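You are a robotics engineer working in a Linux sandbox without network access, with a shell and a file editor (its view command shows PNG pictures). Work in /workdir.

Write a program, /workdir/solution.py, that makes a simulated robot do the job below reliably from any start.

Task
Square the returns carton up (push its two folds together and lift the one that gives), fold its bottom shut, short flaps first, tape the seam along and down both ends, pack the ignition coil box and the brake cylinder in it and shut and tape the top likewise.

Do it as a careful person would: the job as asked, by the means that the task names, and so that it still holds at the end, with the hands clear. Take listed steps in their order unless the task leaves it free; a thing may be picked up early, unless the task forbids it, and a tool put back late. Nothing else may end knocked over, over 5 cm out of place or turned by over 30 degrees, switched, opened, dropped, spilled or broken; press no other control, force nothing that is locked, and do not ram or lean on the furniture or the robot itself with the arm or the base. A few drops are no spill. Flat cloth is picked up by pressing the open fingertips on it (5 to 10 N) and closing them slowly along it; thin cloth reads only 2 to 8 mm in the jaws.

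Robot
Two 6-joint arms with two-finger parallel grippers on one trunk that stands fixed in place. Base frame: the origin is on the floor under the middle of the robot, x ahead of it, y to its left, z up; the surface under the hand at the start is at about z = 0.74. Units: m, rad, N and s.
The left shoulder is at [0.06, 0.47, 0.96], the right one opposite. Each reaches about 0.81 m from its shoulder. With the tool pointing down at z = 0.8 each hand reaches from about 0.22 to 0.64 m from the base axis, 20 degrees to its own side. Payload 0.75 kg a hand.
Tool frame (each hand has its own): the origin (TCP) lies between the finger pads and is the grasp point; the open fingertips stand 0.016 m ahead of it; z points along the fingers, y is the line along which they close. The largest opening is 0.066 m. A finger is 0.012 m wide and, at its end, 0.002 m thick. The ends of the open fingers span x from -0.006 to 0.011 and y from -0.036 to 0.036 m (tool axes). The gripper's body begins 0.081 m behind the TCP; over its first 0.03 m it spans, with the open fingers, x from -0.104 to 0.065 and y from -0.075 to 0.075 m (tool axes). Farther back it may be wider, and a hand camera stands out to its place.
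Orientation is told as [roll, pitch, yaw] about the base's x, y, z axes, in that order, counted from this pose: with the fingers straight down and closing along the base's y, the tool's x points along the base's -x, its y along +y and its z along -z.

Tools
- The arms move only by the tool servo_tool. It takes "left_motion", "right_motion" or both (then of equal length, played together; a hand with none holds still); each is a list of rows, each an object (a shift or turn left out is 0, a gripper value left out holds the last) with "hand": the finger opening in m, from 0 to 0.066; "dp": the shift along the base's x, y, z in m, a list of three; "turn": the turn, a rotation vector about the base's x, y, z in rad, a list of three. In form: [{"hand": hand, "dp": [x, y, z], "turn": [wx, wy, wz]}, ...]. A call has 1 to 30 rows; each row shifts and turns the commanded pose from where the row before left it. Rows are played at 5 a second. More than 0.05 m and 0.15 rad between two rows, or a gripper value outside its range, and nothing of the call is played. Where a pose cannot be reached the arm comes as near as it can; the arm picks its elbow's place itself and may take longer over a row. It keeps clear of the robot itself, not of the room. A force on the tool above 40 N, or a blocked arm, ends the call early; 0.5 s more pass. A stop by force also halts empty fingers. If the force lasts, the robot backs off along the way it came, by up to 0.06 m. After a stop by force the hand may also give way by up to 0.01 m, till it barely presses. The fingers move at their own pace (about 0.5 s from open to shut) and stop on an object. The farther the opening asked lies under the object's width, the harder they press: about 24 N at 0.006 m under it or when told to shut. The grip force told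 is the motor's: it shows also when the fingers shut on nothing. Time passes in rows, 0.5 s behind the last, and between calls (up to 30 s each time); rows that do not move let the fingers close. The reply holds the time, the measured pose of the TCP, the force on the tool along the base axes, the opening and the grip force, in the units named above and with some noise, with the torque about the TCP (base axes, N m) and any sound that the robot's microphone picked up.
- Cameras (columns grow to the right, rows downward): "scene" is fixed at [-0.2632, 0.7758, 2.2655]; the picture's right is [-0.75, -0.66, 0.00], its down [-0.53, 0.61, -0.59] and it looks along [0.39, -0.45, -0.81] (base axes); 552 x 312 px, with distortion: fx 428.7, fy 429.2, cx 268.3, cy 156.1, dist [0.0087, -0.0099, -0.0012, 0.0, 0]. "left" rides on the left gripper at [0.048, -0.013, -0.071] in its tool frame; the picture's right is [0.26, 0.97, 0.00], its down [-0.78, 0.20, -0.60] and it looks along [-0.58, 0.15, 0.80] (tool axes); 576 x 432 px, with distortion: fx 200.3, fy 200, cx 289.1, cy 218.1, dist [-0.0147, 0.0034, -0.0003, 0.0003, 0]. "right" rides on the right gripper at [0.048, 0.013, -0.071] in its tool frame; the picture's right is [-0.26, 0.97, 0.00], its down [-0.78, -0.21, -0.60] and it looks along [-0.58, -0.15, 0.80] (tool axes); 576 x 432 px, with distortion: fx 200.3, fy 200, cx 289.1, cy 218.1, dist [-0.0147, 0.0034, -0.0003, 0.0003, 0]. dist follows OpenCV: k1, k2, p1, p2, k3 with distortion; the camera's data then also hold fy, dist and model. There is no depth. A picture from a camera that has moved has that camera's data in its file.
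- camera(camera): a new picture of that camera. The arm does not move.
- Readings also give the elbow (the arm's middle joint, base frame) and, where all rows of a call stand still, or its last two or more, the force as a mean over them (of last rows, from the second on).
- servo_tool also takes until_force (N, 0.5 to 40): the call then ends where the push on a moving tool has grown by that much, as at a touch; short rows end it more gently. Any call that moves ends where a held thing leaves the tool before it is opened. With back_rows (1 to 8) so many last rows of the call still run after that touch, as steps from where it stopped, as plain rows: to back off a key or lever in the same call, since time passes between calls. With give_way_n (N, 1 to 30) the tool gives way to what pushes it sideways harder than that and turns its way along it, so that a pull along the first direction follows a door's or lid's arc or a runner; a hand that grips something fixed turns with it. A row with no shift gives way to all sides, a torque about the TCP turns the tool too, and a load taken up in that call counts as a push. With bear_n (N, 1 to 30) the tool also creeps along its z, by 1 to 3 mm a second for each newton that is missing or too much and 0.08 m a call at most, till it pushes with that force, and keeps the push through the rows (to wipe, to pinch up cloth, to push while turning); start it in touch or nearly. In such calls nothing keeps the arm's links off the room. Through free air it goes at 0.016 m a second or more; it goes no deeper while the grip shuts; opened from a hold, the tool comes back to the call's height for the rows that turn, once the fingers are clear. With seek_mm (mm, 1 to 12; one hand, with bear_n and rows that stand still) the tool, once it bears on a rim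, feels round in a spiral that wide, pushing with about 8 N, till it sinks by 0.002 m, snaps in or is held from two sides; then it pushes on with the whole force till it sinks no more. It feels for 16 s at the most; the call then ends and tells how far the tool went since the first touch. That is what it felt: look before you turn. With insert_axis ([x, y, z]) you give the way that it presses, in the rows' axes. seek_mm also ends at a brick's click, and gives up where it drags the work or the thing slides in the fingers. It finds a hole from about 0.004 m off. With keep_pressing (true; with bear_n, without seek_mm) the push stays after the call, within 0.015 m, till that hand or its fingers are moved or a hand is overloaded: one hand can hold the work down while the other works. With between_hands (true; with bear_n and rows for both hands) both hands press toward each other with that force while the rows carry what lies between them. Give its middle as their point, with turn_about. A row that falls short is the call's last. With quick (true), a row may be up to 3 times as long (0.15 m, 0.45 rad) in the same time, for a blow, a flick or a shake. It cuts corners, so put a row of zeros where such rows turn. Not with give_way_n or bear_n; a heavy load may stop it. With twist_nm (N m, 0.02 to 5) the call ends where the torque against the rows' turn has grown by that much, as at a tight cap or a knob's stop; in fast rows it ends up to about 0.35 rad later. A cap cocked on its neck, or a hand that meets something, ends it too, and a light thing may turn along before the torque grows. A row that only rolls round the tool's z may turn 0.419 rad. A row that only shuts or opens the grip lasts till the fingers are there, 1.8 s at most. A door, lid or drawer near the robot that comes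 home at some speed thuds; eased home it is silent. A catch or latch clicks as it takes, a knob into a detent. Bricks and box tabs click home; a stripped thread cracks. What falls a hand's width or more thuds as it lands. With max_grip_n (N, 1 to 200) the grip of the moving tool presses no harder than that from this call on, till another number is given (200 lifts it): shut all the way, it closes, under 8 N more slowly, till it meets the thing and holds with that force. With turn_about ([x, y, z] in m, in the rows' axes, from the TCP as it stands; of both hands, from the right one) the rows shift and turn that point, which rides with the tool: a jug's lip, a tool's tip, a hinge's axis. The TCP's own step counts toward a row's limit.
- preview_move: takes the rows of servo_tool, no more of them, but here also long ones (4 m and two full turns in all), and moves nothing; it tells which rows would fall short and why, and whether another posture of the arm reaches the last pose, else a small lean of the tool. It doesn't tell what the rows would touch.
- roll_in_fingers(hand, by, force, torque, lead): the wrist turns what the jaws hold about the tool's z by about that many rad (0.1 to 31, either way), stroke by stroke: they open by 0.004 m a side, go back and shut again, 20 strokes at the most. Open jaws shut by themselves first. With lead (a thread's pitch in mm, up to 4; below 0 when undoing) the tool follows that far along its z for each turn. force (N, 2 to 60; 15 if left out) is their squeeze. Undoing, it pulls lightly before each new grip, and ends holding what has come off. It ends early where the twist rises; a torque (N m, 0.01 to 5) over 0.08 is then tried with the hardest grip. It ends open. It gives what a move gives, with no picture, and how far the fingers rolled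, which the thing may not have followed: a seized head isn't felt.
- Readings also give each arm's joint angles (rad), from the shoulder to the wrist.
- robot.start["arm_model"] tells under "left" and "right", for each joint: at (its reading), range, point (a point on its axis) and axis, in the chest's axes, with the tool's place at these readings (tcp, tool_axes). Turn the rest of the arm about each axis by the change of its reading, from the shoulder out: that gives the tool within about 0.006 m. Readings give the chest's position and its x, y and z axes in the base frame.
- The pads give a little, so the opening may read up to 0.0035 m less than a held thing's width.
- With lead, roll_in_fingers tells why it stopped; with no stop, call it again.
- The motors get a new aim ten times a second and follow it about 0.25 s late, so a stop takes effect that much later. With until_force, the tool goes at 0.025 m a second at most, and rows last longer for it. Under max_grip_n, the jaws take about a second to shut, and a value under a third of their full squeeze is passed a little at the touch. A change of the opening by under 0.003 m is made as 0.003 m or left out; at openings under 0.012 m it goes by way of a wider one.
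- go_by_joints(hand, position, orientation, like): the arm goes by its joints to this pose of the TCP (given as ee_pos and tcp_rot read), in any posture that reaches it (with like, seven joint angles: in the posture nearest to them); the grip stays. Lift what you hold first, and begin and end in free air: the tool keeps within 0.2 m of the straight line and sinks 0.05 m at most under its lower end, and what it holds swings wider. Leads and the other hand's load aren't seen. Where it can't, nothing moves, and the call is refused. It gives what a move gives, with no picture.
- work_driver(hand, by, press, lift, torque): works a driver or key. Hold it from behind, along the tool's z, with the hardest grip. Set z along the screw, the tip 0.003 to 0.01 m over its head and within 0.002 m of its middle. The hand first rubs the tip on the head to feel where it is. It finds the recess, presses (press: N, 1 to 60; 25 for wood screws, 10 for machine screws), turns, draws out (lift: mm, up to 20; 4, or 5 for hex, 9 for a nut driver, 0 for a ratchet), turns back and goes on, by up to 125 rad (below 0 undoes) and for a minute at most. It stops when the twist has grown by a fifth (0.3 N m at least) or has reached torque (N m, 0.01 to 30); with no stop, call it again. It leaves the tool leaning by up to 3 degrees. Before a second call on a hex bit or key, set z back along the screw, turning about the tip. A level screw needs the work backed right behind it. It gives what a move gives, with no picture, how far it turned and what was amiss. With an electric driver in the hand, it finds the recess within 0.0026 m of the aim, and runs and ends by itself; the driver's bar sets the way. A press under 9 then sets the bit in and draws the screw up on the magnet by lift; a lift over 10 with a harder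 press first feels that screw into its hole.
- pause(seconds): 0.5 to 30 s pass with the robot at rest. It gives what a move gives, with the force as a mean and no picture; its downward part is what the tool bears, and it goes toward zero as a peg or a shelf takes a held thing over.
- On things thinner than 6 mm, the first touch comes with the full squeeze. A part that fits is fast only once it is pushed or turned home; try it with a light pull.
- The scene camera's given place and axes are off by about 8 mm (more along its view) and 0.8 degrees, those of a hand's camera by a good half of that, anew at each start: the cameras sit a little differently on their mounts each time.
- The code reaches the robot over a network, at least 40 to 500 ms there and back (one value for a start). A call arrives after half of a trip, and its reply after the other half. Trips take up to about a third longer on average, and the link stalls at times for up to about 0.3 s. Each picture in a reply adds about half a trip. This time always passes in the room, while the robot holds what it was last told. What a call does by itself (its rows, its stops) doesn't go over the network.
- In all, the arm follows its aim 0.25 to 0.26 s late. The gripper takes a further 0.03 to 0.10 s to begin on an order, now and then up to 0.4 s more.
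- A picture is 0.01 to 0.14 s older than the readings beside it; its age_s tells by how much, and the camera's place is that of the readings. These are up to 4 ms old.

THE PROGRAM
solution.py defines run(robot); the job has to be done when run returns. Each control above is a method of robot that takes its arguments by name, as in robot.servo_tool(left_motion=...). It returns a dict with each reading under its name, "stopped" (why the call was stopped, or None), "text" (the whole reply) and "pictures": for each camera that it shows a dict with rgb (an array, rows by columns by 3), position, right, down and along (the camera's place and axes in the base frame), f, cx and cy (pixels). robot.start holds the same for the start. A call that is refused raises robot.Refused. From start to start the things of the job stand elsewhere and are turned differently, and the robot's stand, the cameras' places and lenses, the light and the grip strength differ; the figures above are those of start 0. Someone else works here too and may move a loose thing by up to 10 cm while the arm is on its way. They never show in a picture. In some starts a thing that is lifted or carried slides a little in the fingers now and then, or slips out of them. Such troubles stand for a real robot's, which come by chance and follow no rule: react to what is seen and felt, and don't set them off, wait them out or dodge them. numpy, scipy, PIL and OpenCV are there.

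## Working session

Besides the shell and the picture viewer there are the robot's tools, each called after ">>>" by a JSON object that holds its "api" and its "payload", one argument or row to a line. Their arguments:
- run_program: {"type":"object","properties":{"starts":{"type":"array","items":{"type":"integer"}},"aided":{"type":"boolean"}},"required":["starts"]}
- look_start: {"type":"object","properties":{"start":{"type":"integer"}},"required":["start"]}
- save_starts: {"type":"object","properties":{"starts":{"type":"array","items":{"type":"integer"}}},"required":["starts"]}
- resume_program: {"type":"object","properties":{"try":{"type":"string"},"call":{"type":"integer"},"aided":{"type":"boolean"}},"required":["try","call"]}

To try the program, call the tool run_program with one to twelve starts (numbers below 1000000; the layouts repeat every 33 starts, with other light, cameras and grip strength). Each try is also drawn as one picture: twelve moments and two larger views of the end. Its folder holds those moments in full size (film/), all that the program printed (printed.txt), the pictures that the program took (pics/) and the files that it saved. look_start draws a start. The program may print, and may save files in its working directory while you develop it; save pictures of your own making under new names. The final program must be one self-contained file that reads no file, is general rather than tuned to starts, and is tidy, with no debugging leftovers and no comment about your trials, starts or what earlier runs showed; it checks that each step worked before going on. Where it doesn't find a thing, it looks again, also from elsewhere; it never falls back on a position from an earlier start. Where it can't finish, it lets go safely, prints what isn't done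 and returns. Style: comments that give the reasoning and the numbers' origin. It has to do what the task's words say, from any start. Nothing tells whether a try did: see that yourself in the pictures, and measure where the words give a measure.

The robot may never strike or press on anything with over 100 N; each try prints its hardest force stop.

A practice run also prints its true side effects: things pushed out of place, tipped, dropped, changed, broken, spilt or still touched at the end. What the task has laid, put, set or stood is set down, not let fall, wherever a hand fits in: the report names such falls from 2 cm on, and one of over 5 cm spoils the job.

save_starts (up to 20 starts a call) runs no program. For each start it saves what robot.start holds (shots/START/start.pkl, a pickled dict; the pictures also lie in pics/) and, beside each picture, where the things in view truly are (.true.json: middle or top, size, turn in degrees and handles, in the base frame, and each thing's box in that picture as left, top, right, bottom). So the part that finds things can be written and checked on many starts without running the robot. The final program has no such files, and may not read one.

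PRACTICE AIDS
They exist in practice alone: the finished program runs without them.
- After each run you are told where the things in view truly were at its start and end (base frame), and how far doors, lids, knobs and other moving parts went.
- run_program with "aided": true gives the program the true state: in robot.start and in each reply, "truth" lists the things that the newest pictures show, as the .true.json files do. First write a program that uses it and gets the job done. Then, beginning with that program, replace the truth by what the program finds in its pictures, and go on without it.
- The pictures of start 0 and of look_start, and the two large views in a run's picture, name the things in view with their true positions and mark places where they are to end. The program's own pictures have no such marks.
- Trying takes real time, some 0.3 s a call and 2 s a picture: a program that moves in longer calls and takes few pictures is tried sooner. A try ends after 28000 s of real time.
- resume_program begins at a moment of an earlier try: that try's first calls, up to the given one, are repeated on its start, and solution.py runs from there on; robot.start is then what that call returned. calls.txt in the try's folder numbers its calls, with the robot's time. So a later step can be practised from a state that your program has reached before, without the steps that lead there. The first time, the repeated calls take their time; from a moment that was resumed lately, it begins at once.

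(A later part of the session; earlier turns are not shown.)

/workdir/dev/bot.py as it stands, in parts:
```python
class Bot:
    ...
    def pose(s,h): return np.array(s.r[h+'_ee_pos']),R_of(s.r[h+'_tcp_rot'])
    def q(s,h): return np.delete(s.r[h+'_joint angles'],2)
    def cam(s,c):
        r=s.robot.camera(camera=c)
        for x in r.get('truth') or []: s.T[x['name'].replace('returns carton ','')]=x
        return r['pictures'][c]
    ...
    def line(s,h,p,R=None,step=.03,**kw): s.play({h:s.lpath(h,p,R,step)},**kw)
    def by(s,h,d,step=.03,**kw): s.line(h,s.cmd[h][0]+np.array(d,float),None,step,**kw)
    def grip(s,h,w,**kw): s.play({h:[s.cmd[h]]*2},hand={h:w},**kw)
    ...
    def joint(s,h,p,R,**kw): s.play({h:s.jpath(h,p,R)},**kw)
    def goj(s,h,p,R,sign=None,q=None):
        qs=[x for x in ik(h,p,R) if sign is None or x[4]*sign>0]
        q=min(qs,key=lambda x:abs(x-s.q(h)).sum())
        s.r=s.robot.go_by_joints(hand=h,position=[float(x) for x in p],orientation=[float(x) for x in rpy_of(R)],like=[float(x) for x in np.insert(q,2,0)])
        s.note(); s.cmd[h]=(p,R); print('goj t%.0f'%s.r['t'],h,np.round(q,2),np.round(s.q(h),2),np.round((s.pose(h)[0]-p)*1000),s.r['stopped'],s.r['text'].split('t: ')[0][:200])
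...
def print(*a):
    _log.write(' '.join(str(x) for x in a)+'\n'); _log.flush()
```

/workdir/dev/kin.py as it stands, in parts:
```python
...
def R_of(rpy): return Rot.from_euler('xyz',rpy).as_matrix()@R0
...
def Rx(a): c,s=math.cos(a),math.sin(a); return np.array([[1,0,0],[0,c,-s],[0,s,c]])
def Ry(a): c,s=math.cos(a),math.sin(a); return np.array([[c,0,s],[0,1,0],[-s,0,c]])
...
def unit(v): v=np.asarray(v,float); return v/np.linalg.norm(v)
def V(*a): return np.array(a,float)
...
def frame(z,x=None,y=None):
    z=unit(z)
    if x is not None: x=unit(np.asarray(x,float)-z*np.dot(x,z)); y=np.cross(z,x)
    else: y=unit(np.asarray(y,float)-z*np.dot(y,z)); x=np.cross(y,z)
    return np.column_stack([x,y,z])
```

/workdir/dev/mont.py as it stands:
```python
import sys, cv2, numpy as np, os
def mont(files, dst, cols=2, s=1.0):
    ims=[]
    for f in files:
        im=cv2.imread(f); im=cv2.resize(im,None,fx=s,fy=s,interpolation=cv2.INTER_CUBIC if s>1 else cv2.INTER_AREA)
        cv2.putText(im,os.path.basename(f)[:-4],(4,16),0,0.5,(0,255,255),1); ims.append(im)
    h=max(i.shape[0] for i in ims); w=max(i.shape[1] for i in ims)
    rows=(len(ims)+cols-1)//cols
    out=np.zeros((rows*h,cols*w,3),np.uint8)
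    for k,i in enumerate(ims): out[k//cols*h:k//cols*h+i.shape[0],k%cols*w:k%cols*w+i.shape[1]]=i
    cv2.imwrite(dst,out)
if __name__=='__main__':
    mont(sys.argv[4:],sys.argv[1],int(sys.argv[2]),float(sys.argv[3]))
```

>>> {"api": "run_program", "payload": {
  "starts": [0],
  "aided": true
}}

```text
start 0: the program ran to its end; ended at 22 s after 19 calls; force stops 0; side effects: returns gun is still touched; picture: runs/014_start0/film.png
truly, at the start (base frame, m): returns carton middle [0.352, -0.065, 0.742], turned -90.0 degrees; ignition coil box middle [0.461, 0.373, 0.767], turned -166.0 degrees; returns carton inside top [0.307, -0.065, 0.828], turned -90.0 degrees; brake cylinder middle [0.409, 0.245, 0.763], turned 80.0 degrees; returns carton left wall middle [0.352, -0.03, 0.749], turned to 2.0 degrees (shut 90.0, open 0.0); returns carton left bottom flap middle [0.262, -0.03, 0.749], turned to 0.0 degrees (shut 90.0, open 0.0); returns carton front bottom flap middle [0.258, -0.065, 0.742], turned to 0.0 degrees (shut 90.0, open 0.0); returns carton left top flap middle [0.442, -0.03, 0.749], turned to 0.0 degrees (shut 90.0, open 0.0); returns carton front top flap middle [0.446, -0.065, 0.742], turned to 0.0 degrees (shut 90.0, open 0.0); returns carton back wall middle [0.352, -0.235, 0.752], turned to 178.0 degrees (shut 90.0, open 0.0); returns carton back bottom flap middle [0.258, -0.235, 0.752], turned to 0.0 degrees (shut 90.0, open 0.0); returns carton back top flap middle [0.446, -0.235, 0.752], turned to 0.0 degrees (shut 90.0, open 0.0); carton leaflet middle [0.682, -0.15, 0.873], turned -90.0 degrees
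truly, at the end (base frame, m): returns carton middle [0.352, -0.065, 0.742], turned -90.0 degrees; ignition coil box middle [0.461, 0.373, 0.767], turned -166.0 degrees; returns carton inside top [0.307, -0.065, 0.828], turned -90.0 degrees; brake cylinder middle [0.409, 0.245, 0.763], turned 80.0 degrees; red tape gun middle [0.407, -0.62, 0.951], turned 173.0 degrees; returns carton left wall middle [0.352, -0.03, 0.749], turned to 2.0 degrees (shut 90.0, open 0.0); returns carton left bottom flap middle [0.262, -0.03, 0.749], turned to 0.0 degrees (shut 90.0, open 0.0); returns carton left top flap middle [0.442, -0.03, 0.749], turned to 0.0 degrees (shut 90.0, open 0.0); returns carton front bottom flap middle [0.258, -0.065, 0.742], turned to 0.0 degrees (shut 90.0, open 0.0)
truly, parts that move: returns carton left wall turns from 90 (shut) to 0 (open) degrees: 2 at the start, 2 to 2 on the way, 2 at the end; returns carton left bottom flap turns from 90 (shut) to 0 (open) degrees: 0 at the start, 0 to 0 on the way, 0 at the end; returns carton front bottom flap turns from 90 (shut) to 0 (open) degrees: 0 at the start, 0 to 0 on the way, 0 at the end; returns carton left top flap turns from 90 (shut) to 0 (open) degrees: 0 at the start, 0 to 0 on the way, 0 at the end; returns carton front top flap turns from 90 (shut) to 0 (open) degrees: 0 at the start, 0 to 0 on the way, 0 at the end; returns carton back wall turns from 90 (shut) to 0 (open) degrees: 178 at the start, 178 to 178 on the way, 178 at the end; returns carton back bottom flap turns from 90 (shut) to 0 (open) degrees: 0 at the start, 0 to 0 on the way, 0 at the end; returns carton back top flap turns from 90 (shut) to 0 (open) degrees: 0 at the start, 0 to 0 on the way, 0 at the end
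```

```bash
cd /workdir; d=$(ls -d runs/* | tail -1); cut -c1-170 $d/log.txt | sed 's/ L\[.*//'; python3 dev/mont.py view/a.png 2 .8 $(ls $d/pics/*.png | tail -4)
```

```text
t1 r [ 0.345 -0.07   1.01 ] e[0 0 0] F[4 5 2] w0.050
[array([-0.5968,  0.6684,  2.226 ,  2.441 ,  0.867 , -2.9602]), array([-0.5968,  0.6684,  2.226 , -0.7006, -0.867 ,  0.1814])] [array([-0.5968,  0.2622,  2.2737,  2.1462,
goj t4 right [-0.6   0.26  2.27 -1.   -0.63  0.58] [-0.59  0.29  2.27 -1.   -0.61  0.58] [ -1.   1. -12.] None 
   gun 0.0 0 H [ 0.1026 -0.0017  0.0426] dir [-0.4972  0.1796  0.8489] 0.0 0.05
[-0.593  0.288  2.269 -0.998 -0.614  0.579]
t6 r [ 0.483 -0.638  0.806] e[-5  4 -5] F[-4  2  4] w0.050
t9 r [ 0.483 -0.638  0.76 ] e[-5  4 -5] F[-3  3  6] w0.050
t10 r [ 0.484 -0.637  0.76 ] e[-4  5 -5] F[-4  2  4] w0.022
t11 r [ 0.484 -0.637  0.76 ] e[-4  5 -5] F[-4  1  3] w0.022
   gun 3.0 0 H [-0.0019 -0.0145 -0.0138] dir [-0.4898  0.2205  0.8435] 24.1 0.0224
t12 r [ 0.484 -0.638  0.778] e[ -4   4 -17] F[  4  -2 -12] w0.022
   gun 0.0 5 H [-0.0043 -0.0127 -0.0135] dir [-0.4328  0.1559  0.8879] 23.5 0.0218
t14 r [ 0.484 -0.638  0.809] e[ -4   4 -17] F[  5  -3 -11] w0.022
   gun -1.0 13 H [-0.0081 -0.0115 -0.0123] dir [-0.305   0.1464  0.9411] 24.2 0.0218
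t15 r [ 0.485 -0.64   0.839] e[ -3   2 -17] F[  6  -4 -10] w0.022
   gun -1.0 21 H [-0.0101 -0.0109 -0.0112] dir [-0.1788  0.1469  0.9729] 24.0 0.0218
t17 r [ 0.484 -0.64   0.869] e[ -4   2 -17] F[ 5 -3 -9] w0.022
   gun -1.0 30 H [-0.0143 -0.0112 -0.0091] dir [-0.0166  0.1583  0.9873] 24.2 0.0218
t19 r [ 0.438 -0.642  0.969] e[  0   0 -16] F[ 6 -4 -7] w0.022
   gun 3.0 78 H [-0.0217 -0.0081  0.0057] dir [0.7063 0.1807 0.6845] 24.3 0.0218
[-0.698 -0.07   2.33  -1.545 -0.588  1.133]
t20 r [ 0.434 -0.641  1.032] e[ -4   1 -14] F[-6  4 -6] w0.022
   gun 174.0 107 H [-0.0191 -0.0023  0.0065] dir [0.7194 0.2003 0.6651] 24.0 0.0218
[-0.564 -0.094  1.862 -2.796 -0.958  2.433]
t22 r [ 0.436 -0.642  1.035] e[ -3   0 -10] F[-7  4 -8] w0.022
   gun 173.0 118 H [-0.0151 -0.0007  0.0049] dir [0.5486 0.2094 0.8094] 23.5 0.0218
[-0.471  0.133  1.491 -3.06  -1.445  2.662]
```

View /workdir/view/a.png

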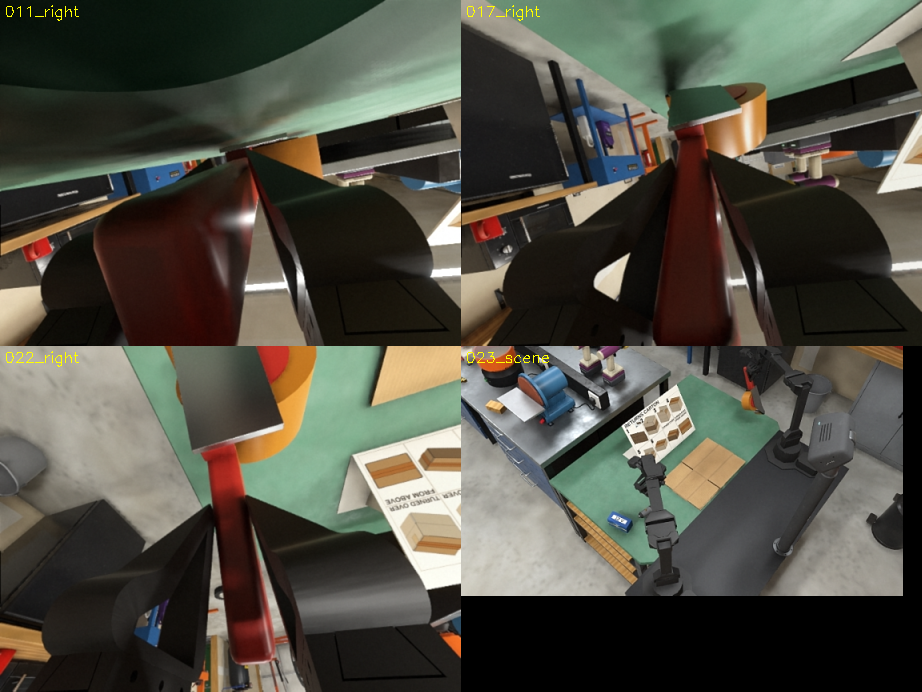

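```bash
cd /workdir
cat > dev/t7.py <<'E'
TIP=.016
def gun(b,pr=True):
    g=b.T['red tape gun']; p,R=b.pose(Rr); c=np.array(g['centre']); h=np.array(g['handles'][0])
    d=R.T@unit(c-h); al=math.atan2(d[0],d[2])
    if pr: print('   gun',g['yaw'],g['tilt'],'H',R.T@(h-p),'alpha %.1f'%np.degrees(al),'inpl %.1f'%np.degrees(abs(np.arcsin(d[1]))-.1808),b.r['right_grasp_force'],b.r['right_width'])
    return al
def run(robot):
    b=Bot(robot)
    H=V(.472,-.642,.769); R=R_of([0,0,np.pi])
    b.goj(Rr,H+V(0,0,.12),R,1); b.grip(Rr,.05); b.cam(Rr); gun(b)
    b.by(Rr,(0,0,-.08)); b.by(Rr,(0,0,-.06),step=.004,until_force=7); b.by(Rr,(0,0,.008))
    b.grip(Rr,0); b.grip(Rr,0); gun(b)
    for i in range(5): b.by(Rr,(0.01,0,.06),step=.01); gun(b)
    b.cam(Rr)
    for i in range(3):
        al=gun(b)
        b.line(Rr,b.cmd[Rr][0],Ry(-al*.8)@b.cmd[Rr][1]); print(b.q(Rr))
    gun(b)
    b.line(Rr,V(.36,-.45,1.06),R); gun(b); b.cam(Rr)
    b.joint(L,V(.36,-.03,.85),frame(V(0,-1,-1),x=V(0,1,-1)),hand={L:.03})
    b.by(L,(0,0,-.06)); b.by(L,(0,0,-.06),step=.004,until_force=7); b.by(L,(0,0,-.002))
    b.line(Rr,V(.36,-.2,1.03),Rx(np.radians(30))@R); gun(b); b.cam(L); b.cam('scene')
E
cat dev/kin.py dev/bot.py dev/t7.py > solution.py
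```

```text
(no output)
```

>>> {"api": "run_program", "payload": {
  "starts": [0],
  "aided": true
}}

```text
start 0: the program ran to its end; ended at 36 s after 26 calls; force stops 0; side effects: returns left is still touched; returns gun is still touched; picture: runs/015_start0/film.png
truly, at the start (base frame, m): returns carton middle [0.352, -0.065, 0.742], turned -90.0 degrees; ignition coil box middle [0.461, 0.373, 0.767], turned -166.0 degrees; returns carton inside top [0.307, -0.065, 0.828], turned -90.0 degrees; brake cylinder middle [0.409, 0.245, 0.763], turned 80.0 degrees; returns carton left wall middle [0.352, -0.03, 0.749], turned to 2.0 degrees (shut 90.0, open 0.0); returns carton left bottom flap middle [0.262, -0.03, 0.749], turned to 0.0 degrees (shut 90.0, open 0.0); returns carton front bottom flap middle [0.258, -0.065, 0.742], turned to 0.0 degrees (shut 90.0, open 0.0); returns carton left top flap middle [0.442, -0.03, 0.749], turned to 0.0 degrees (shut 90.0, open 0.0); returns carton front top flap middle [0.446, -0.065, 0.742], turned to 0.0 degrees (shut 90.0, open 0.0); returns carton back wall middle [0.352, -0.235, 0.752], turned to 178.0 degrees (shut 90.0, open 0.0); returns carton back bottom flap middle [0.258, -0.235, 0.752], turned to 0.0 degrees (shut 90.0, open 0.0); returns carton back top flap middle [0.446, -0.235, 0.752], turned to 0.0 degrees (shut 90.0, open 0.0); carton leaflet middle [0.682, -0.15, 0.873], turned -90.0 degrees
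truly, at the end (base frame, m): ignition coil box middle [0.461, 0.373, 0.767], turned -166.0 degrees; returns carton inside top [0.308, -0.067, 0.828], turned -90.0 degrees; brake cylinder middle [0.409, 0.245, 0.763], turned 80.0 degrees; returns carton left wall middle [0.353, -0.032, 0.749], turned to 2.0 degrees (shut 90.0, open 0.0); returns carton left top flap middle [0.443, -0.032, 0.749], turned to 0.0 degrees (shut 90.0, open 0.0); returns carton front top flap middle [0.447, -0.067, 0.742], turned to 0.0 degrees (shut 90.0, open 0.0); returns carton left bottom flap middle [0.263, -0.032, 0.749], turned to 0.0 degrees (shut 90.0, open 0.0); returns carton front bottom flap middle [0.259, -0.067, 0.742], turned to 0.0 degrees (shut 90.0, open 0.0); red tape gun middle [0.436, -0.473, 0.972], turned -22.0 degrees; returns carton back wall middle [0.353, -0.237, 0.752], turned to 178.0 degrees (shut 90.0, open 0.0); returns carton back top flap middle [0.447, -0.237, 0.752], turned to 0.0 degrees (shut 90.0, open 0.0); returns carton back bottom flap middle [0.259, -0.237, 0.752], turned to 0.0 degrees (shut 90.0, open 0.0); carton leaflet middle [0.682, -0.15, 0.873], turned -90.0 degrees
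truly, parts that move: returns carton left wall turns from 90 (shut) to 0 (open) degrees: 2 at the start, 2 to 2 on the way, 2 at the end; returns carton left bottom flap turns from 90 (shut) to 0 (open) degrees: 0 at the start, 0 to 0 on the way, 0 at the end; returns carton front bottom flap turns from 90 (shut) to 0 (open) degrees: 0 at the start, 0 to 0 on the way, 0 at the end; returns carton left top flap turns from 90 (shut) to 0 (open) degrees: 0 at the start, 0 to 0 on the way, 0 at the end; returns carton front top flap turns from 90 (shut) to 0 (open) degrees: 0 at the start, 0 to 0 on the way, 0 at the end; returns carton back wall turns from 90 (shut) to 0 (open) degrees: 178 at the start, 178 to 178 on the way, 178 at the end; returns carton back bottom flap turns from 90 (shut) to 0 (open) degrees: 0 at the start, 0 to 0 on the way, 0 at the end; returns carton back top flap turns from 90 (shut) to 0 (open) degrees: 0 at the start, 0 to 0 on the way, 0 at the end
```

```bash
cd /workdir; d=$(ls -d runs/* | tail -1); cut -c1-170 $d/log.txt | sed 's/ L\[.*//'; python3 dev/mont.py view/a.png 2 .8 $(ls $d/pics/*.png | tail -4); tail -1 $d/calls.txt
```

```text
goj t2 right [-0.4   0.41  1.59  0.    1.15  2.75] [-0.4   0.44  1.59  0.    1.15  2.74] [ -3.   0. -14.] None 
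t4 r [ 0.469 -0.642  0.875] e[ -3   1 -14] F[ 9 -3 -1] w0.050
   gun 0.0 0 H [0.0063 0.0022 0.1059] alpha 91.7 inpl -0.2 0.1 0.05
t5 r [ 0.471 -0.643  0.809] e[-1 -1  0] F[ 1 -1  2] w0.050
STOP stopped in row 15 (right hand): the force on the tool changed by as much as was asked; the commanded pose now lies on the row's line, as far along as the tool got
t8 r [ 0.47  -0.642  0.757] e[0 0 0] F[0 1 2] w0.050
t9 r [ 0.469 -0.641  0.758] e[-2  1 -8] F[ 6 -2 -5] w0.050
t10 r [ 0.468 -0.64   0.758] e[-2  2 -7] F[ 4 -2  0] w0.020
t11 r [ 0.468 -0.64   0.758] e[-2  2 -7] F[ 4 -1  0] w0.020
   gun 0.0 0 H [ 0.0035  0.0041 -0.011 ] alpha 90.9 inpl -0.4 23.8 0.0197
t13 r [ 0.474 -0.641  0.811] e[ -6   1 -14] F[ 0  1 -8] w0.020
   gun -1.0 14 H [ 0.0072  0.0023 -0.0129] alpha 77.8 inpl -1.5 23.7 0.0197
t15 r [ 0.487 -0.642  0.87 ] e[ -3   0 -15] F[ 1  0 -8] w0.019
   gun 0.0 30 H [ 0.0124  0.0023 -0.0136] alpha 61.3 inpl -0.7 24.1 0.0194
t17 r [ 0.498 -0.643  0.928] e[ -2  -1 -18] F[ 1  0 -8] w0.019
   gun 0.0 50 H [ 0.0181  0.0013 -0.013 ] alpha 42.0 inpl -0.8 23.8 0.0194
t19 r [ 0.511 -0.644  0.994] e[  1  -2 -11] F[-7  2 -8] w0.018
   gun -45.0 87 H [ 0.0275  0.001  -0.0056] alpha 4.0 inpl -4.2 23.9 0.0184
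t21 r [ 0.523 -0.644  1.062] e[ 3 -3 -4] F[-14   5 -10] w0.018
   gun -42.0 86 H [ 0.0267  0.0007 -0.0048] alpha 4.0 inpl -3.9 24.1 0.0184
   gun -42.0 86 H [ 0.0267  0.0007 -0.0048] alpha 4.0 inpl -3.9 24.1 0.0184
t22 r [ 0.528 -0.644  1.049] e[  8  -2 -16] F[18 -6  2] w0.018
[-0.36   0.536  0.831  0.01   1.766  2.782]
   gun -32.0 85 H [ 0.0265  0.0015 -0.0046] alpha 4.3 inpl -3.5 23.6 0.0184
t23 r [ 0.527 -0.645  1.05 ] e[  7  -3 -16] F[16 -6  1] w0.018
[-0.372  0.469  0.941  0.035  1.663  2.773]
   gun -20.0 81 H [ 0.0274  0.0014 -0.0061] alpha 4.1 inpl -3.6 23.8 0.0184
t24 r [ 0.526 -0.645  1.049] e[  5  -3 -16] F[15 -5  0] w0.018
[-0.382  0.421  1.023  0.056  1.581  2.765]
   gun -15.0 78 H [ 0.0271  0.0017 -0.0064] alpha 4.2 inpl -3.7 24.6 0.0184
t26 r [ 0.401 -0.495  1.061] e[ 41 -45   1] F[ 9 -1 -1] w0.018
   gun -30.0 84 H [ 0.0276 -0.0009 -0.0057] alpha 4.2 inpl -2.9 24.4 0.0184
t30 l [ 0.357 -0.024  0.846] e[-3  5 -4] F[-5  5  3] w0.030
t32 l [ 0.358 -0.025  0.79 ] e[-2  5  0] F[-4  5  4] w0.030
STOP stopped in row 10 (left hand): the force on the tool changed by as much as was asked; the commanded pose now lies on the row's line, as far along as the tool got
t34 l [ 0.358 -0.028  0.765] e[0 0 0] F[ 1 -2  1] w0.030
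t35 l [ 0.358 -0.027  0.765] e[0 1 2] F[ 0 -1  0] w0.030
t36 r [ 0.4   -0.488  1.059] e[  40 -288   29] F[ 3 -1 -1] w0.018
   gun -22.0 85 H [ 0.0275 -0.001  -0.0064] alpha 4.4 inpl -2.8 24.3 0.0184
26 35.9 s camera
```

View /workdir/view/a.png

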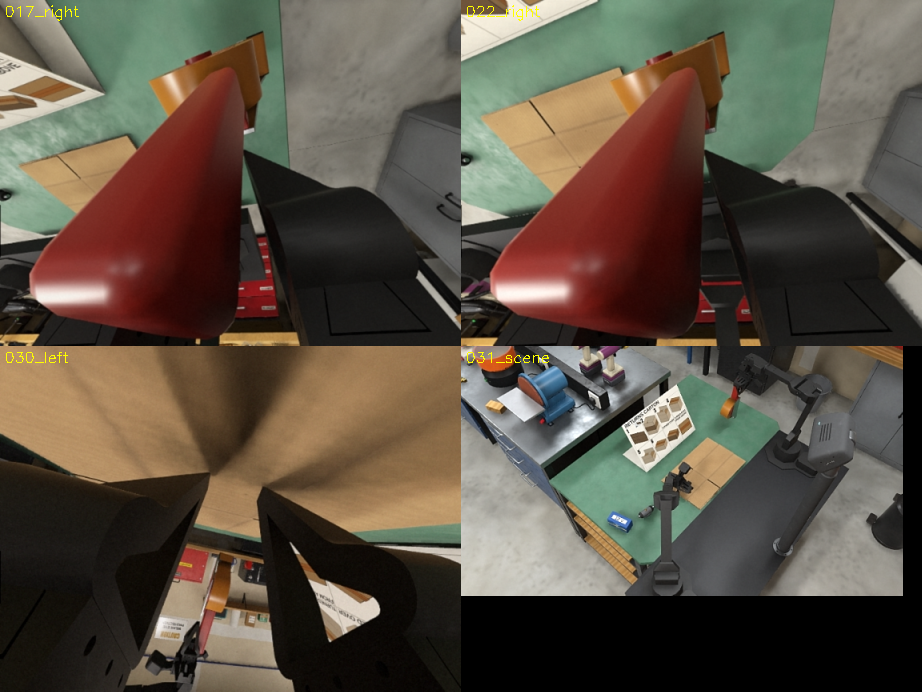

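```bash
cd /workdir && ls dev runs && cat dev/kin.py dev/bot.py
```

```text
dev:
bot.py
kin.py
mont.py
t1.py
t2.py
t3.py
t4.py
t5.py
t6.py
t7.py
up.py
vis.py

runs:
003_start11
004_start0
005_start0
006_start19
007_start0
008_start0
009_start0
010_start0
011_start0
012_start0
013_start0
014_start0
015_start0
import math
import numpy as np, cv2
from scipy.spatial.transform import Rotation as Rot
R0=np.diag([-1.,1,-1])
def R_of(rpy): return Rot.from_euler('xyz',rpy).as_matrix()@R0
def rpy_of(R): return Rot.from_matrix(R@R0).as_euler('xyz')
def Rx(a): c,s=math.cos(a),math.sin(a); return np.array([[1,0,0],[0,c,-s],[0,s,c]])
def Ry(a): c,s=math.cos(a),math.sin(a); return np.array([[c,0,s],[0,1,0],[-s,0,c]])
def Rz(a): c,s=math.cos(a),math.sin(a); return np.array([[c,-s,0],[s,c,0],[0,0,1]])
def rv(w): return Rot.from_rotvec(w).as_matrix()
def logR(R): return Rot.from_matrix(R).as_rotvec()
def unit(v): v=np.asarray(v,float); return v/np.linalg.norm(v)
def V(*a): return np.array(a,float)
def wrap(a): return (a+np.pi)%(2*np.pi)-np.pi
SIDE={'left':1,'right':-1}
UP,UPA,FORE,HAND=math.hypot(.3,.05955),math.atan2(.05955,.3),.3,.1999
QLO=V(-3.054,-1.815,.035,-3.054,-1.832,-3.054); QHI=V(3.054,1.221,3.106,3.054,2.199,3.054)
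def shoulder(h): return V(.06,.47*SIDE[h],.96)
def fk(h,q,full=False):
    m=-SIDE[h]; A=Rz(m*q[0]); e=shoulder(h)+A@Ry(q[1]+UPA)@V(0,0,UP)
    B=A@Ry(q[1]+q[2]); w=e+B[:,2]*FORE
    R=B@Rz(m*q[3])@Ry(q[4])@Rz(m*q[5]); p=w+R[:,2]*HAND
    return (p,R,e,w) if full else (p,R)
def ik(h,p,R):
    m=-SIDE[h]; w=p-R[:,2]*HAND-shoulder(h); d=np.linalg.norm(w)
    if d>UP+FORE-1e-4 or d<.06: return []
    a=math.atan2(w[1],w[0]); el=math.atan2(math.hypot(w[0],w[1]),w[2])
    up=el-math.acos((UP*UP+d*d-FORE*FORE)/(2*UP*d)); fo=el+math.acos((FORE*FORE+d*d-UP*UP)/(2*FORE*d))
    W=(Rz(a)@Ry(fo)).T@R; out=[]
    for s in (1,-1):
        q5=s*math.acos(max(-1,min(1,W[2,2])))
        q4=math.atan2(s*W[1,2],s*W[0,2]); q6=math.atan2(s*W[2,1],-s*W[2,0])
        q=V(m*a,up-UPA,fo-up+UPA,m*q4,q5,m*q6)
        if np.all(q>=QLO) and np.all(q<=QHI): out.append(q)
    return out
def frame(z,x=None,y=None):
    z=unit(z)
    if x is not None: x=unit(np.asarray(x,float)-z*np.dot(x,z)); y=np.cross(z,x)
    else: y=unit(np.asarray(y,float)-z*np.dot(y,z)); x=np.cross(y,z)
    return np.column_stack([x,y,z])
class Bot:
    def __init__(s,robot):
        s.robot=robot; s.r=robot.start; s.cmd={h:s.pose(h) for h in SIDE}; s.T={}; s.note()
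        s.mount={'left':(V(.048,-.013,-.071),np.array([[.2553,-.776,-.5768],[.9668,.2043,.1531],[0,-.5969,.8024]])),
                 'right':(V(.048,.013,-.071),np.array([[-.2553,-.776,-.5768],[.9668,-.2043,-.1531],[0,-.5969,.8024]]))}
    def note(s):
        t=s.r.get('truth') or []
        for x in t: s.T[x['name'].replace('returns carton ','')]=x
        s.seen=[x['name'].replace('returns carton ','') for x in t]
    def state(s):
        T=s.T; o=''
        for n in ['left wall','right wall','back wall']:
            if n in s.seen: o+=' %s%s %g'%(n[0].upper(),T[n]['centre'],T[n]['now'])
        for e in ['bottom','top']:
            o+=' '+e[0]+':'+','.join('%s%g'%(w[0],T[w+' '+e+' flap']['now']) for w in ['left','right','front','back'] if w+' '+e+' flap' in s.seen)
        return o
    def pose(s,h): return np.array(s.r[h+'_ee_pos']),R_of(s.r[h+'_tcp_rot'])
    def q(s,h): return np.delete(s.r[h+'_joint angles'],2)
    def cam(s,c):
        r=s.robot.camera(camera=c)
        for x in r.get('truth') or []: s.T[x['name'].replace('returns carton ','')]=x
        return r['pictures'][c]
    def play(s,paths,hand=None,quiet=False,**kw):
        n=max(len(p) for p in paths.values())
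        paths={h:list(p)+[p[-1]]*(n-len(p)) for h,p in paths.items()}
        for i in range(0,n,30):
            a={}
            for h in paths:
                rows=[]
                for p,R in paths[h][i:i+30]:
                    p0,Ra=s.cmd[h]; rows.append({'dp':[float(x) for x in p-p0],'turn':[float(x) for x in logR(R@Ra.T)]}); s.cmd[h]=(p,R)
                if hand and h in hand and i==0: rows[0]['hand']=hand[h]
                a[h+'_motion']=rows
            s.r=s.robot.servo_tool(**a,**kw); s.note()
            if s.r['stopped']:
                print('STOP',s.r['stopped'])
                for h in paths: s.cmd[h]=s.pose(h)
                break
        if not quiet:
            o='t%.0f'%s.r['t']
            for h in paths:
                p,R=s.pose(h); o+=' %s %s e%s F%s w%.3f'%(h[0],np.round(p,3),np.round((p-s.cmd[h][0])*1000).astype(int),np.round(s.r[h+'_contact_force']).astype(int),s.r[h+'_width'])
            print(o+s.state())
    def lpath(s,h,p,R=None,step=.03,n=None,start=None):
        p0,Ra=start or s.cmd[h]; R=Ra if R is None else R; w=logR(R@Ra.T)
        n=n or int(max(np.linalg.norm(p-p0)/step,np.linalg.norm(w)/.12))+1
        return [(p0+(p-p0)*k/n,rv(w*k/n)@Ra) for k in range(1,n+1)]
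    def line(s,h,p,R=None,step=.03,**kw): s.play({h:s.lpath(h,p,R,step)},**kw)
    def by(s,h,d,step=.03,**kw): s.line(h,s.cmd[h][0]+np.array(d,float),None,step,**kw)
    def grip(s,h,w,**kw): s.play({h:[s.cmd[h]]*2},hand={h:w},**kw)
    def jpath(s,h,p,R):
        q0=min(ik(h,*s.cmd[h]) or [s.q(h)],key=lambda q:abs(q-s.q(h)).sum()); qs=ik(h,p,R)
        if not qs: print('no ik',h,p); return [s.cmd[h]]
        q1=min(qs,key=lambda q:abs(q-q0).sum()); n=1
        while True:
            P=[s.cmd[h]]+[fk(h,q0+(q1-q0)*k/n) for k in range(1,n+1)]
            if all(np.linalg.norm(a[0]-b[0])<.04 and np.linalg.norm(logR(a[1]@b[1].T))<.14 for a,b in zip(P,P[1:])) or n>200: break
            n+=1
        return P[1:]
    def joint(s,h,p,R,**kw): s.play({h:s.jpath(h,p,R)},**kw)
    def goj(s,h,p,R,sign=None,q=None):
        qs=[x for x in ik(h,p,R) if sign is None or x[4]*sign>0]
        q=min(qs,key=lambda x:abs(x-s.q(h)).sum())
        s.r=s.robot.go_by_joints(hand=h,position=[float(x) for x in p],orientation=[float(x) for x in rpy_of(R)],like=[float(x) for x in np.insert(q,2,0)])
        s.note(); s.cmd[h]=(p,R); print('goj t%.0f'%s.r['t'],h,np.round(q,2),np.round(s.q(h),2),np.round((s.pose(h)[0]-p)*1000),s.r['stopped'],s.r['text'].split('t: ')[0][:200])
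    def cam_pose(s,h,c,along,down):
        t,M=s.mount[h]; R=frame(along,y=down)@M.T; R=Rot.from_matrix(R).as_matrix()
        return c-R@t,R
np.set_printoptions(suppress=True,precision=4,linewidth=200)
L,Rr='left','right'
_log=open('log.txt','w')
def print(*a):
    _log.write(' '.join(str(x) for x in a)+'\n'); _log.flush()
```

```bash
cd /workdir && cat dev/t3.py dev/t5.py dev/t7.py dev/vis.py
```

```text
TIP=.016
def run(robot):
    b=Bot(robot)
    A=V(.352,.055,.74); B=V(.352,-.185,.743); C=V(.352,-.355,.75)
    t=np.radians(38)
    RL=frame(V(0,-np.sin(t),-np.cos(t)),x=V(0,-1,0)); RR=frame(V(0,np.sin(t),-np.cos(t)),x=V(0,1,0))
    def tcp(tip,R): return tip-R[:,2]*TIP
    b.play({L:b.jpath(L,tcp(A+V(0,.02,.04),RL),RL),Rr:b.jpath(Rr,tcp(C+V(0,-.02,.03),RR),RR)},hand={L:.05,Rr:.05})
    b.cam(L); b.cam(Rr); b.cam('scene')
    for h in (L,Rr):
        b.by(h,(0,0,-.06),step=.004,until_force=7)
        print(b.r['text'][:200])
        b.by(h,(0,0,.003))
    b.by(L,(0,-.018,0),step=.005)
    b.by(Rr,(0,.018,0),step=.005)
    for i in range(4): b.by(Rr,(0,.003,0))
    b.cam(L); b.cam(Rr)
    p0=b.cmd[Rr][0]
    for a in [4,8,12,20,30,40,50,60,70,80,90]:
        a=np.radians(a); b.line(Rr,p0+.17*V(0,1-np.cos(a),np.sin(a)),step=.008)
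    b.cam('scene');b.cam(L); b.cam(Rr)
    b.by(Rr,(0,-.06,0.02),step=.008)
    b.r=robot.pause(seconds=5); b.note(); print(b.state())
    b.cam('scene')
TIP=.016
def run(robot):
    b=Bot(robot); w=.03
    def RR(e): return frame(V(0,np.cos(e),-np.sin(e)),x=V(-1,0,0))
    def tcpR(T1,e): return T1+w/2*V(0,np.sin(e),np.cos(e))-RR(e)[:,2]*TIP
    e0=np.radians(45)
    B=V(.363,-.184,.744)
    def at(a):
        f=np.radians(a); e=max(e0,f/2); d1=w/(2*np.sin(f/2))+.002 if a>=90 else np.interp(a,[0,15,90],[.01,.02,w*.707+.002])
        T1=B+(.172-np.interp(a,[70,90],[0,.007])-d1)*V(0,-np.cos(f),np.sin(f))+.004*V(0,-np.sin(f),-np.cos(f))*min(1,a/30)
        return tcpR(T1,e),RR(e)
    p,R=at(26)
    b.line(Rr,p+V(0,-.04,.1),hand={Rr:w}); b.joint(Rr,p+V(0,-.04,0),R)
    for a in [26,40,50,60,70,80,90,97,105,110,120,130,140,150]:
        b.line(Rr,*at(a),step=.008)
        if a==97: b.cam('scene'); b.by(L,(0,.10,.2))
    b.cam('scene'); b.cam(Rr)
    for a in [140,130,120,110,100]: b.line(Rr,at(a)[0]+V(0,-.002,.012),at(a)[1],step=.008)
    b.by(Rr,(0,-.03,0.06),step=.008)
    b.r=robot.pause(seconds=5); b.note(); print(b.state())
    b.r=robot.pause(seconds=25); b.note(); print(b.state())
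    b.cam('scene')
TIP=.016
def gun(b,pr=True):
    g=b.T['red tape gun']; p,R=b.pose(Rr); c=np.array(g['centre']); h=np.array(g['handles'][0])
    d=R.T@unit(c-h); al=math.atan2(d[0],d[2])
    if pr: print('   gun',g['yaw'],g['tilt'],'H',R.T@(h-p),'alpha %.1f'%np.degrees(al),'inpl %.1f'%np.degrees(abs(np.arcsin(d[1]))-.1808),b.r['right_grasp_force'],b.r['right_width'])
    return al
def run(robot):
    b=Bot(robot)
    H=V(.472,-.642,.769); R=R_of([0,0,np.pi])
    b.goj(Rr,H+V(0,0,.12),R,1); b.grip(Rr,.05); b.cam(Rr); gun(b)
    b.by(Rr,(0,0,-.08)); b.by(Rr,(0,0,-.06),step=.004,until_force=7); b.by(Rr,(0,0,.008))
    b.grip(Rr,0); b.grip(Rr,0); gun(b)
    for i in range(5): b.by(Rr,(0.01,0,.06),step=.01); gun(b)
    b.cam(Rr)
    for i in range(3):
        al=gun(b)
        b.line(Rr,b.cmd[Rr][0],Ry(-al*.8)@b.cmd[Rr][1]); print(b.q(Rr))
    gun(b)
    b.line(Rr,V(.36,-.45,1.06),R); gun(b); b.cam(Rr)
    b.joint(L,V(.36,-.03,.85),frame(V(0,-1,-1),x=V(0,1,-1)),hand={L:.03})
    b.by(L,(0,0,-.06)); b.by(L,(0,0,-.06),step=.004,until_force=7); b.by(L,(0,0,-.002))
    b.line(Rr,V(.36,-.2,1.03),Rx(np.radians(30))@R); gun(b); b.cam(L); b.cam('scene')
import json, cv2, numpy as np
def load(path):
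    c=json.load(open(path[:-4]+'.json')); c={k:(np.array(v) if isinstance(v,list) else v) for k,v in c.items()}
    c['rgb']=cv2.imread(path)[:,:,::-1].copy(); return c
def proj(c,P):
    d=np.asarray(P,float)-c['position']; z=d@c['along']; x=d@c['right']/z; y=d@c['down']/z
    k1,k2,p1,p2,k3=c['dist']; r=np.minimum(x*x+y*y,6); g=1+r*(k1+r*(k2+r*k3))
    u=c['cx']+c['f']*(x*g+2*p1*x*y+p2*(r+2*x*x)); v=c['cy']+c['fy']*(y*g+p1*(r+2*y*y)+2*p2*x*y)
    return np.stack([np.where(z>0,u,-1e4),np.where(z>0,v,-1e4)],-1)
def ortho(c,z,x0,x1,y0,y1,res,grid=0.02):
    xs=np.arange(x0,x1,res); ys=np.arange(y1,y0,-res); X,Y=np.meshgrid(xs,ys)
    uv=proj(c,np.stack([X,Y,X*0+z],-1)).astype(np.float32)
    im=cv2.remap(c['rgb'][:,:,::-1],uv[...,0],uv[...,1],cv2.INTER_CUBIC)
    if grid:
        o=im.copy()
        for x in np.arange(np.ceil(x0/grid)*grid,x1,grid):
            u=int(round((x-x0)/res)); cv2.line(o,(u,0),(u,len(ys)),(255,255,0),1); cv2.putText(im,'%.2f'%x,(u-14,12),0,.38,(255,255,255),1)
        for y in np.arange(np.ceil(y0/grid)*grid,y1,grid):
            v=int(round((y1-y)/res)); cv2.line(o,(0,v),(len(xs),v),(255,255,0),1); cv2.putText(im,'%.2f'%y,(0,v),0,.38,(255,255,255),1)
        im=cv2.addWeighted(im,.75,o,.25,0)
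    return im
```

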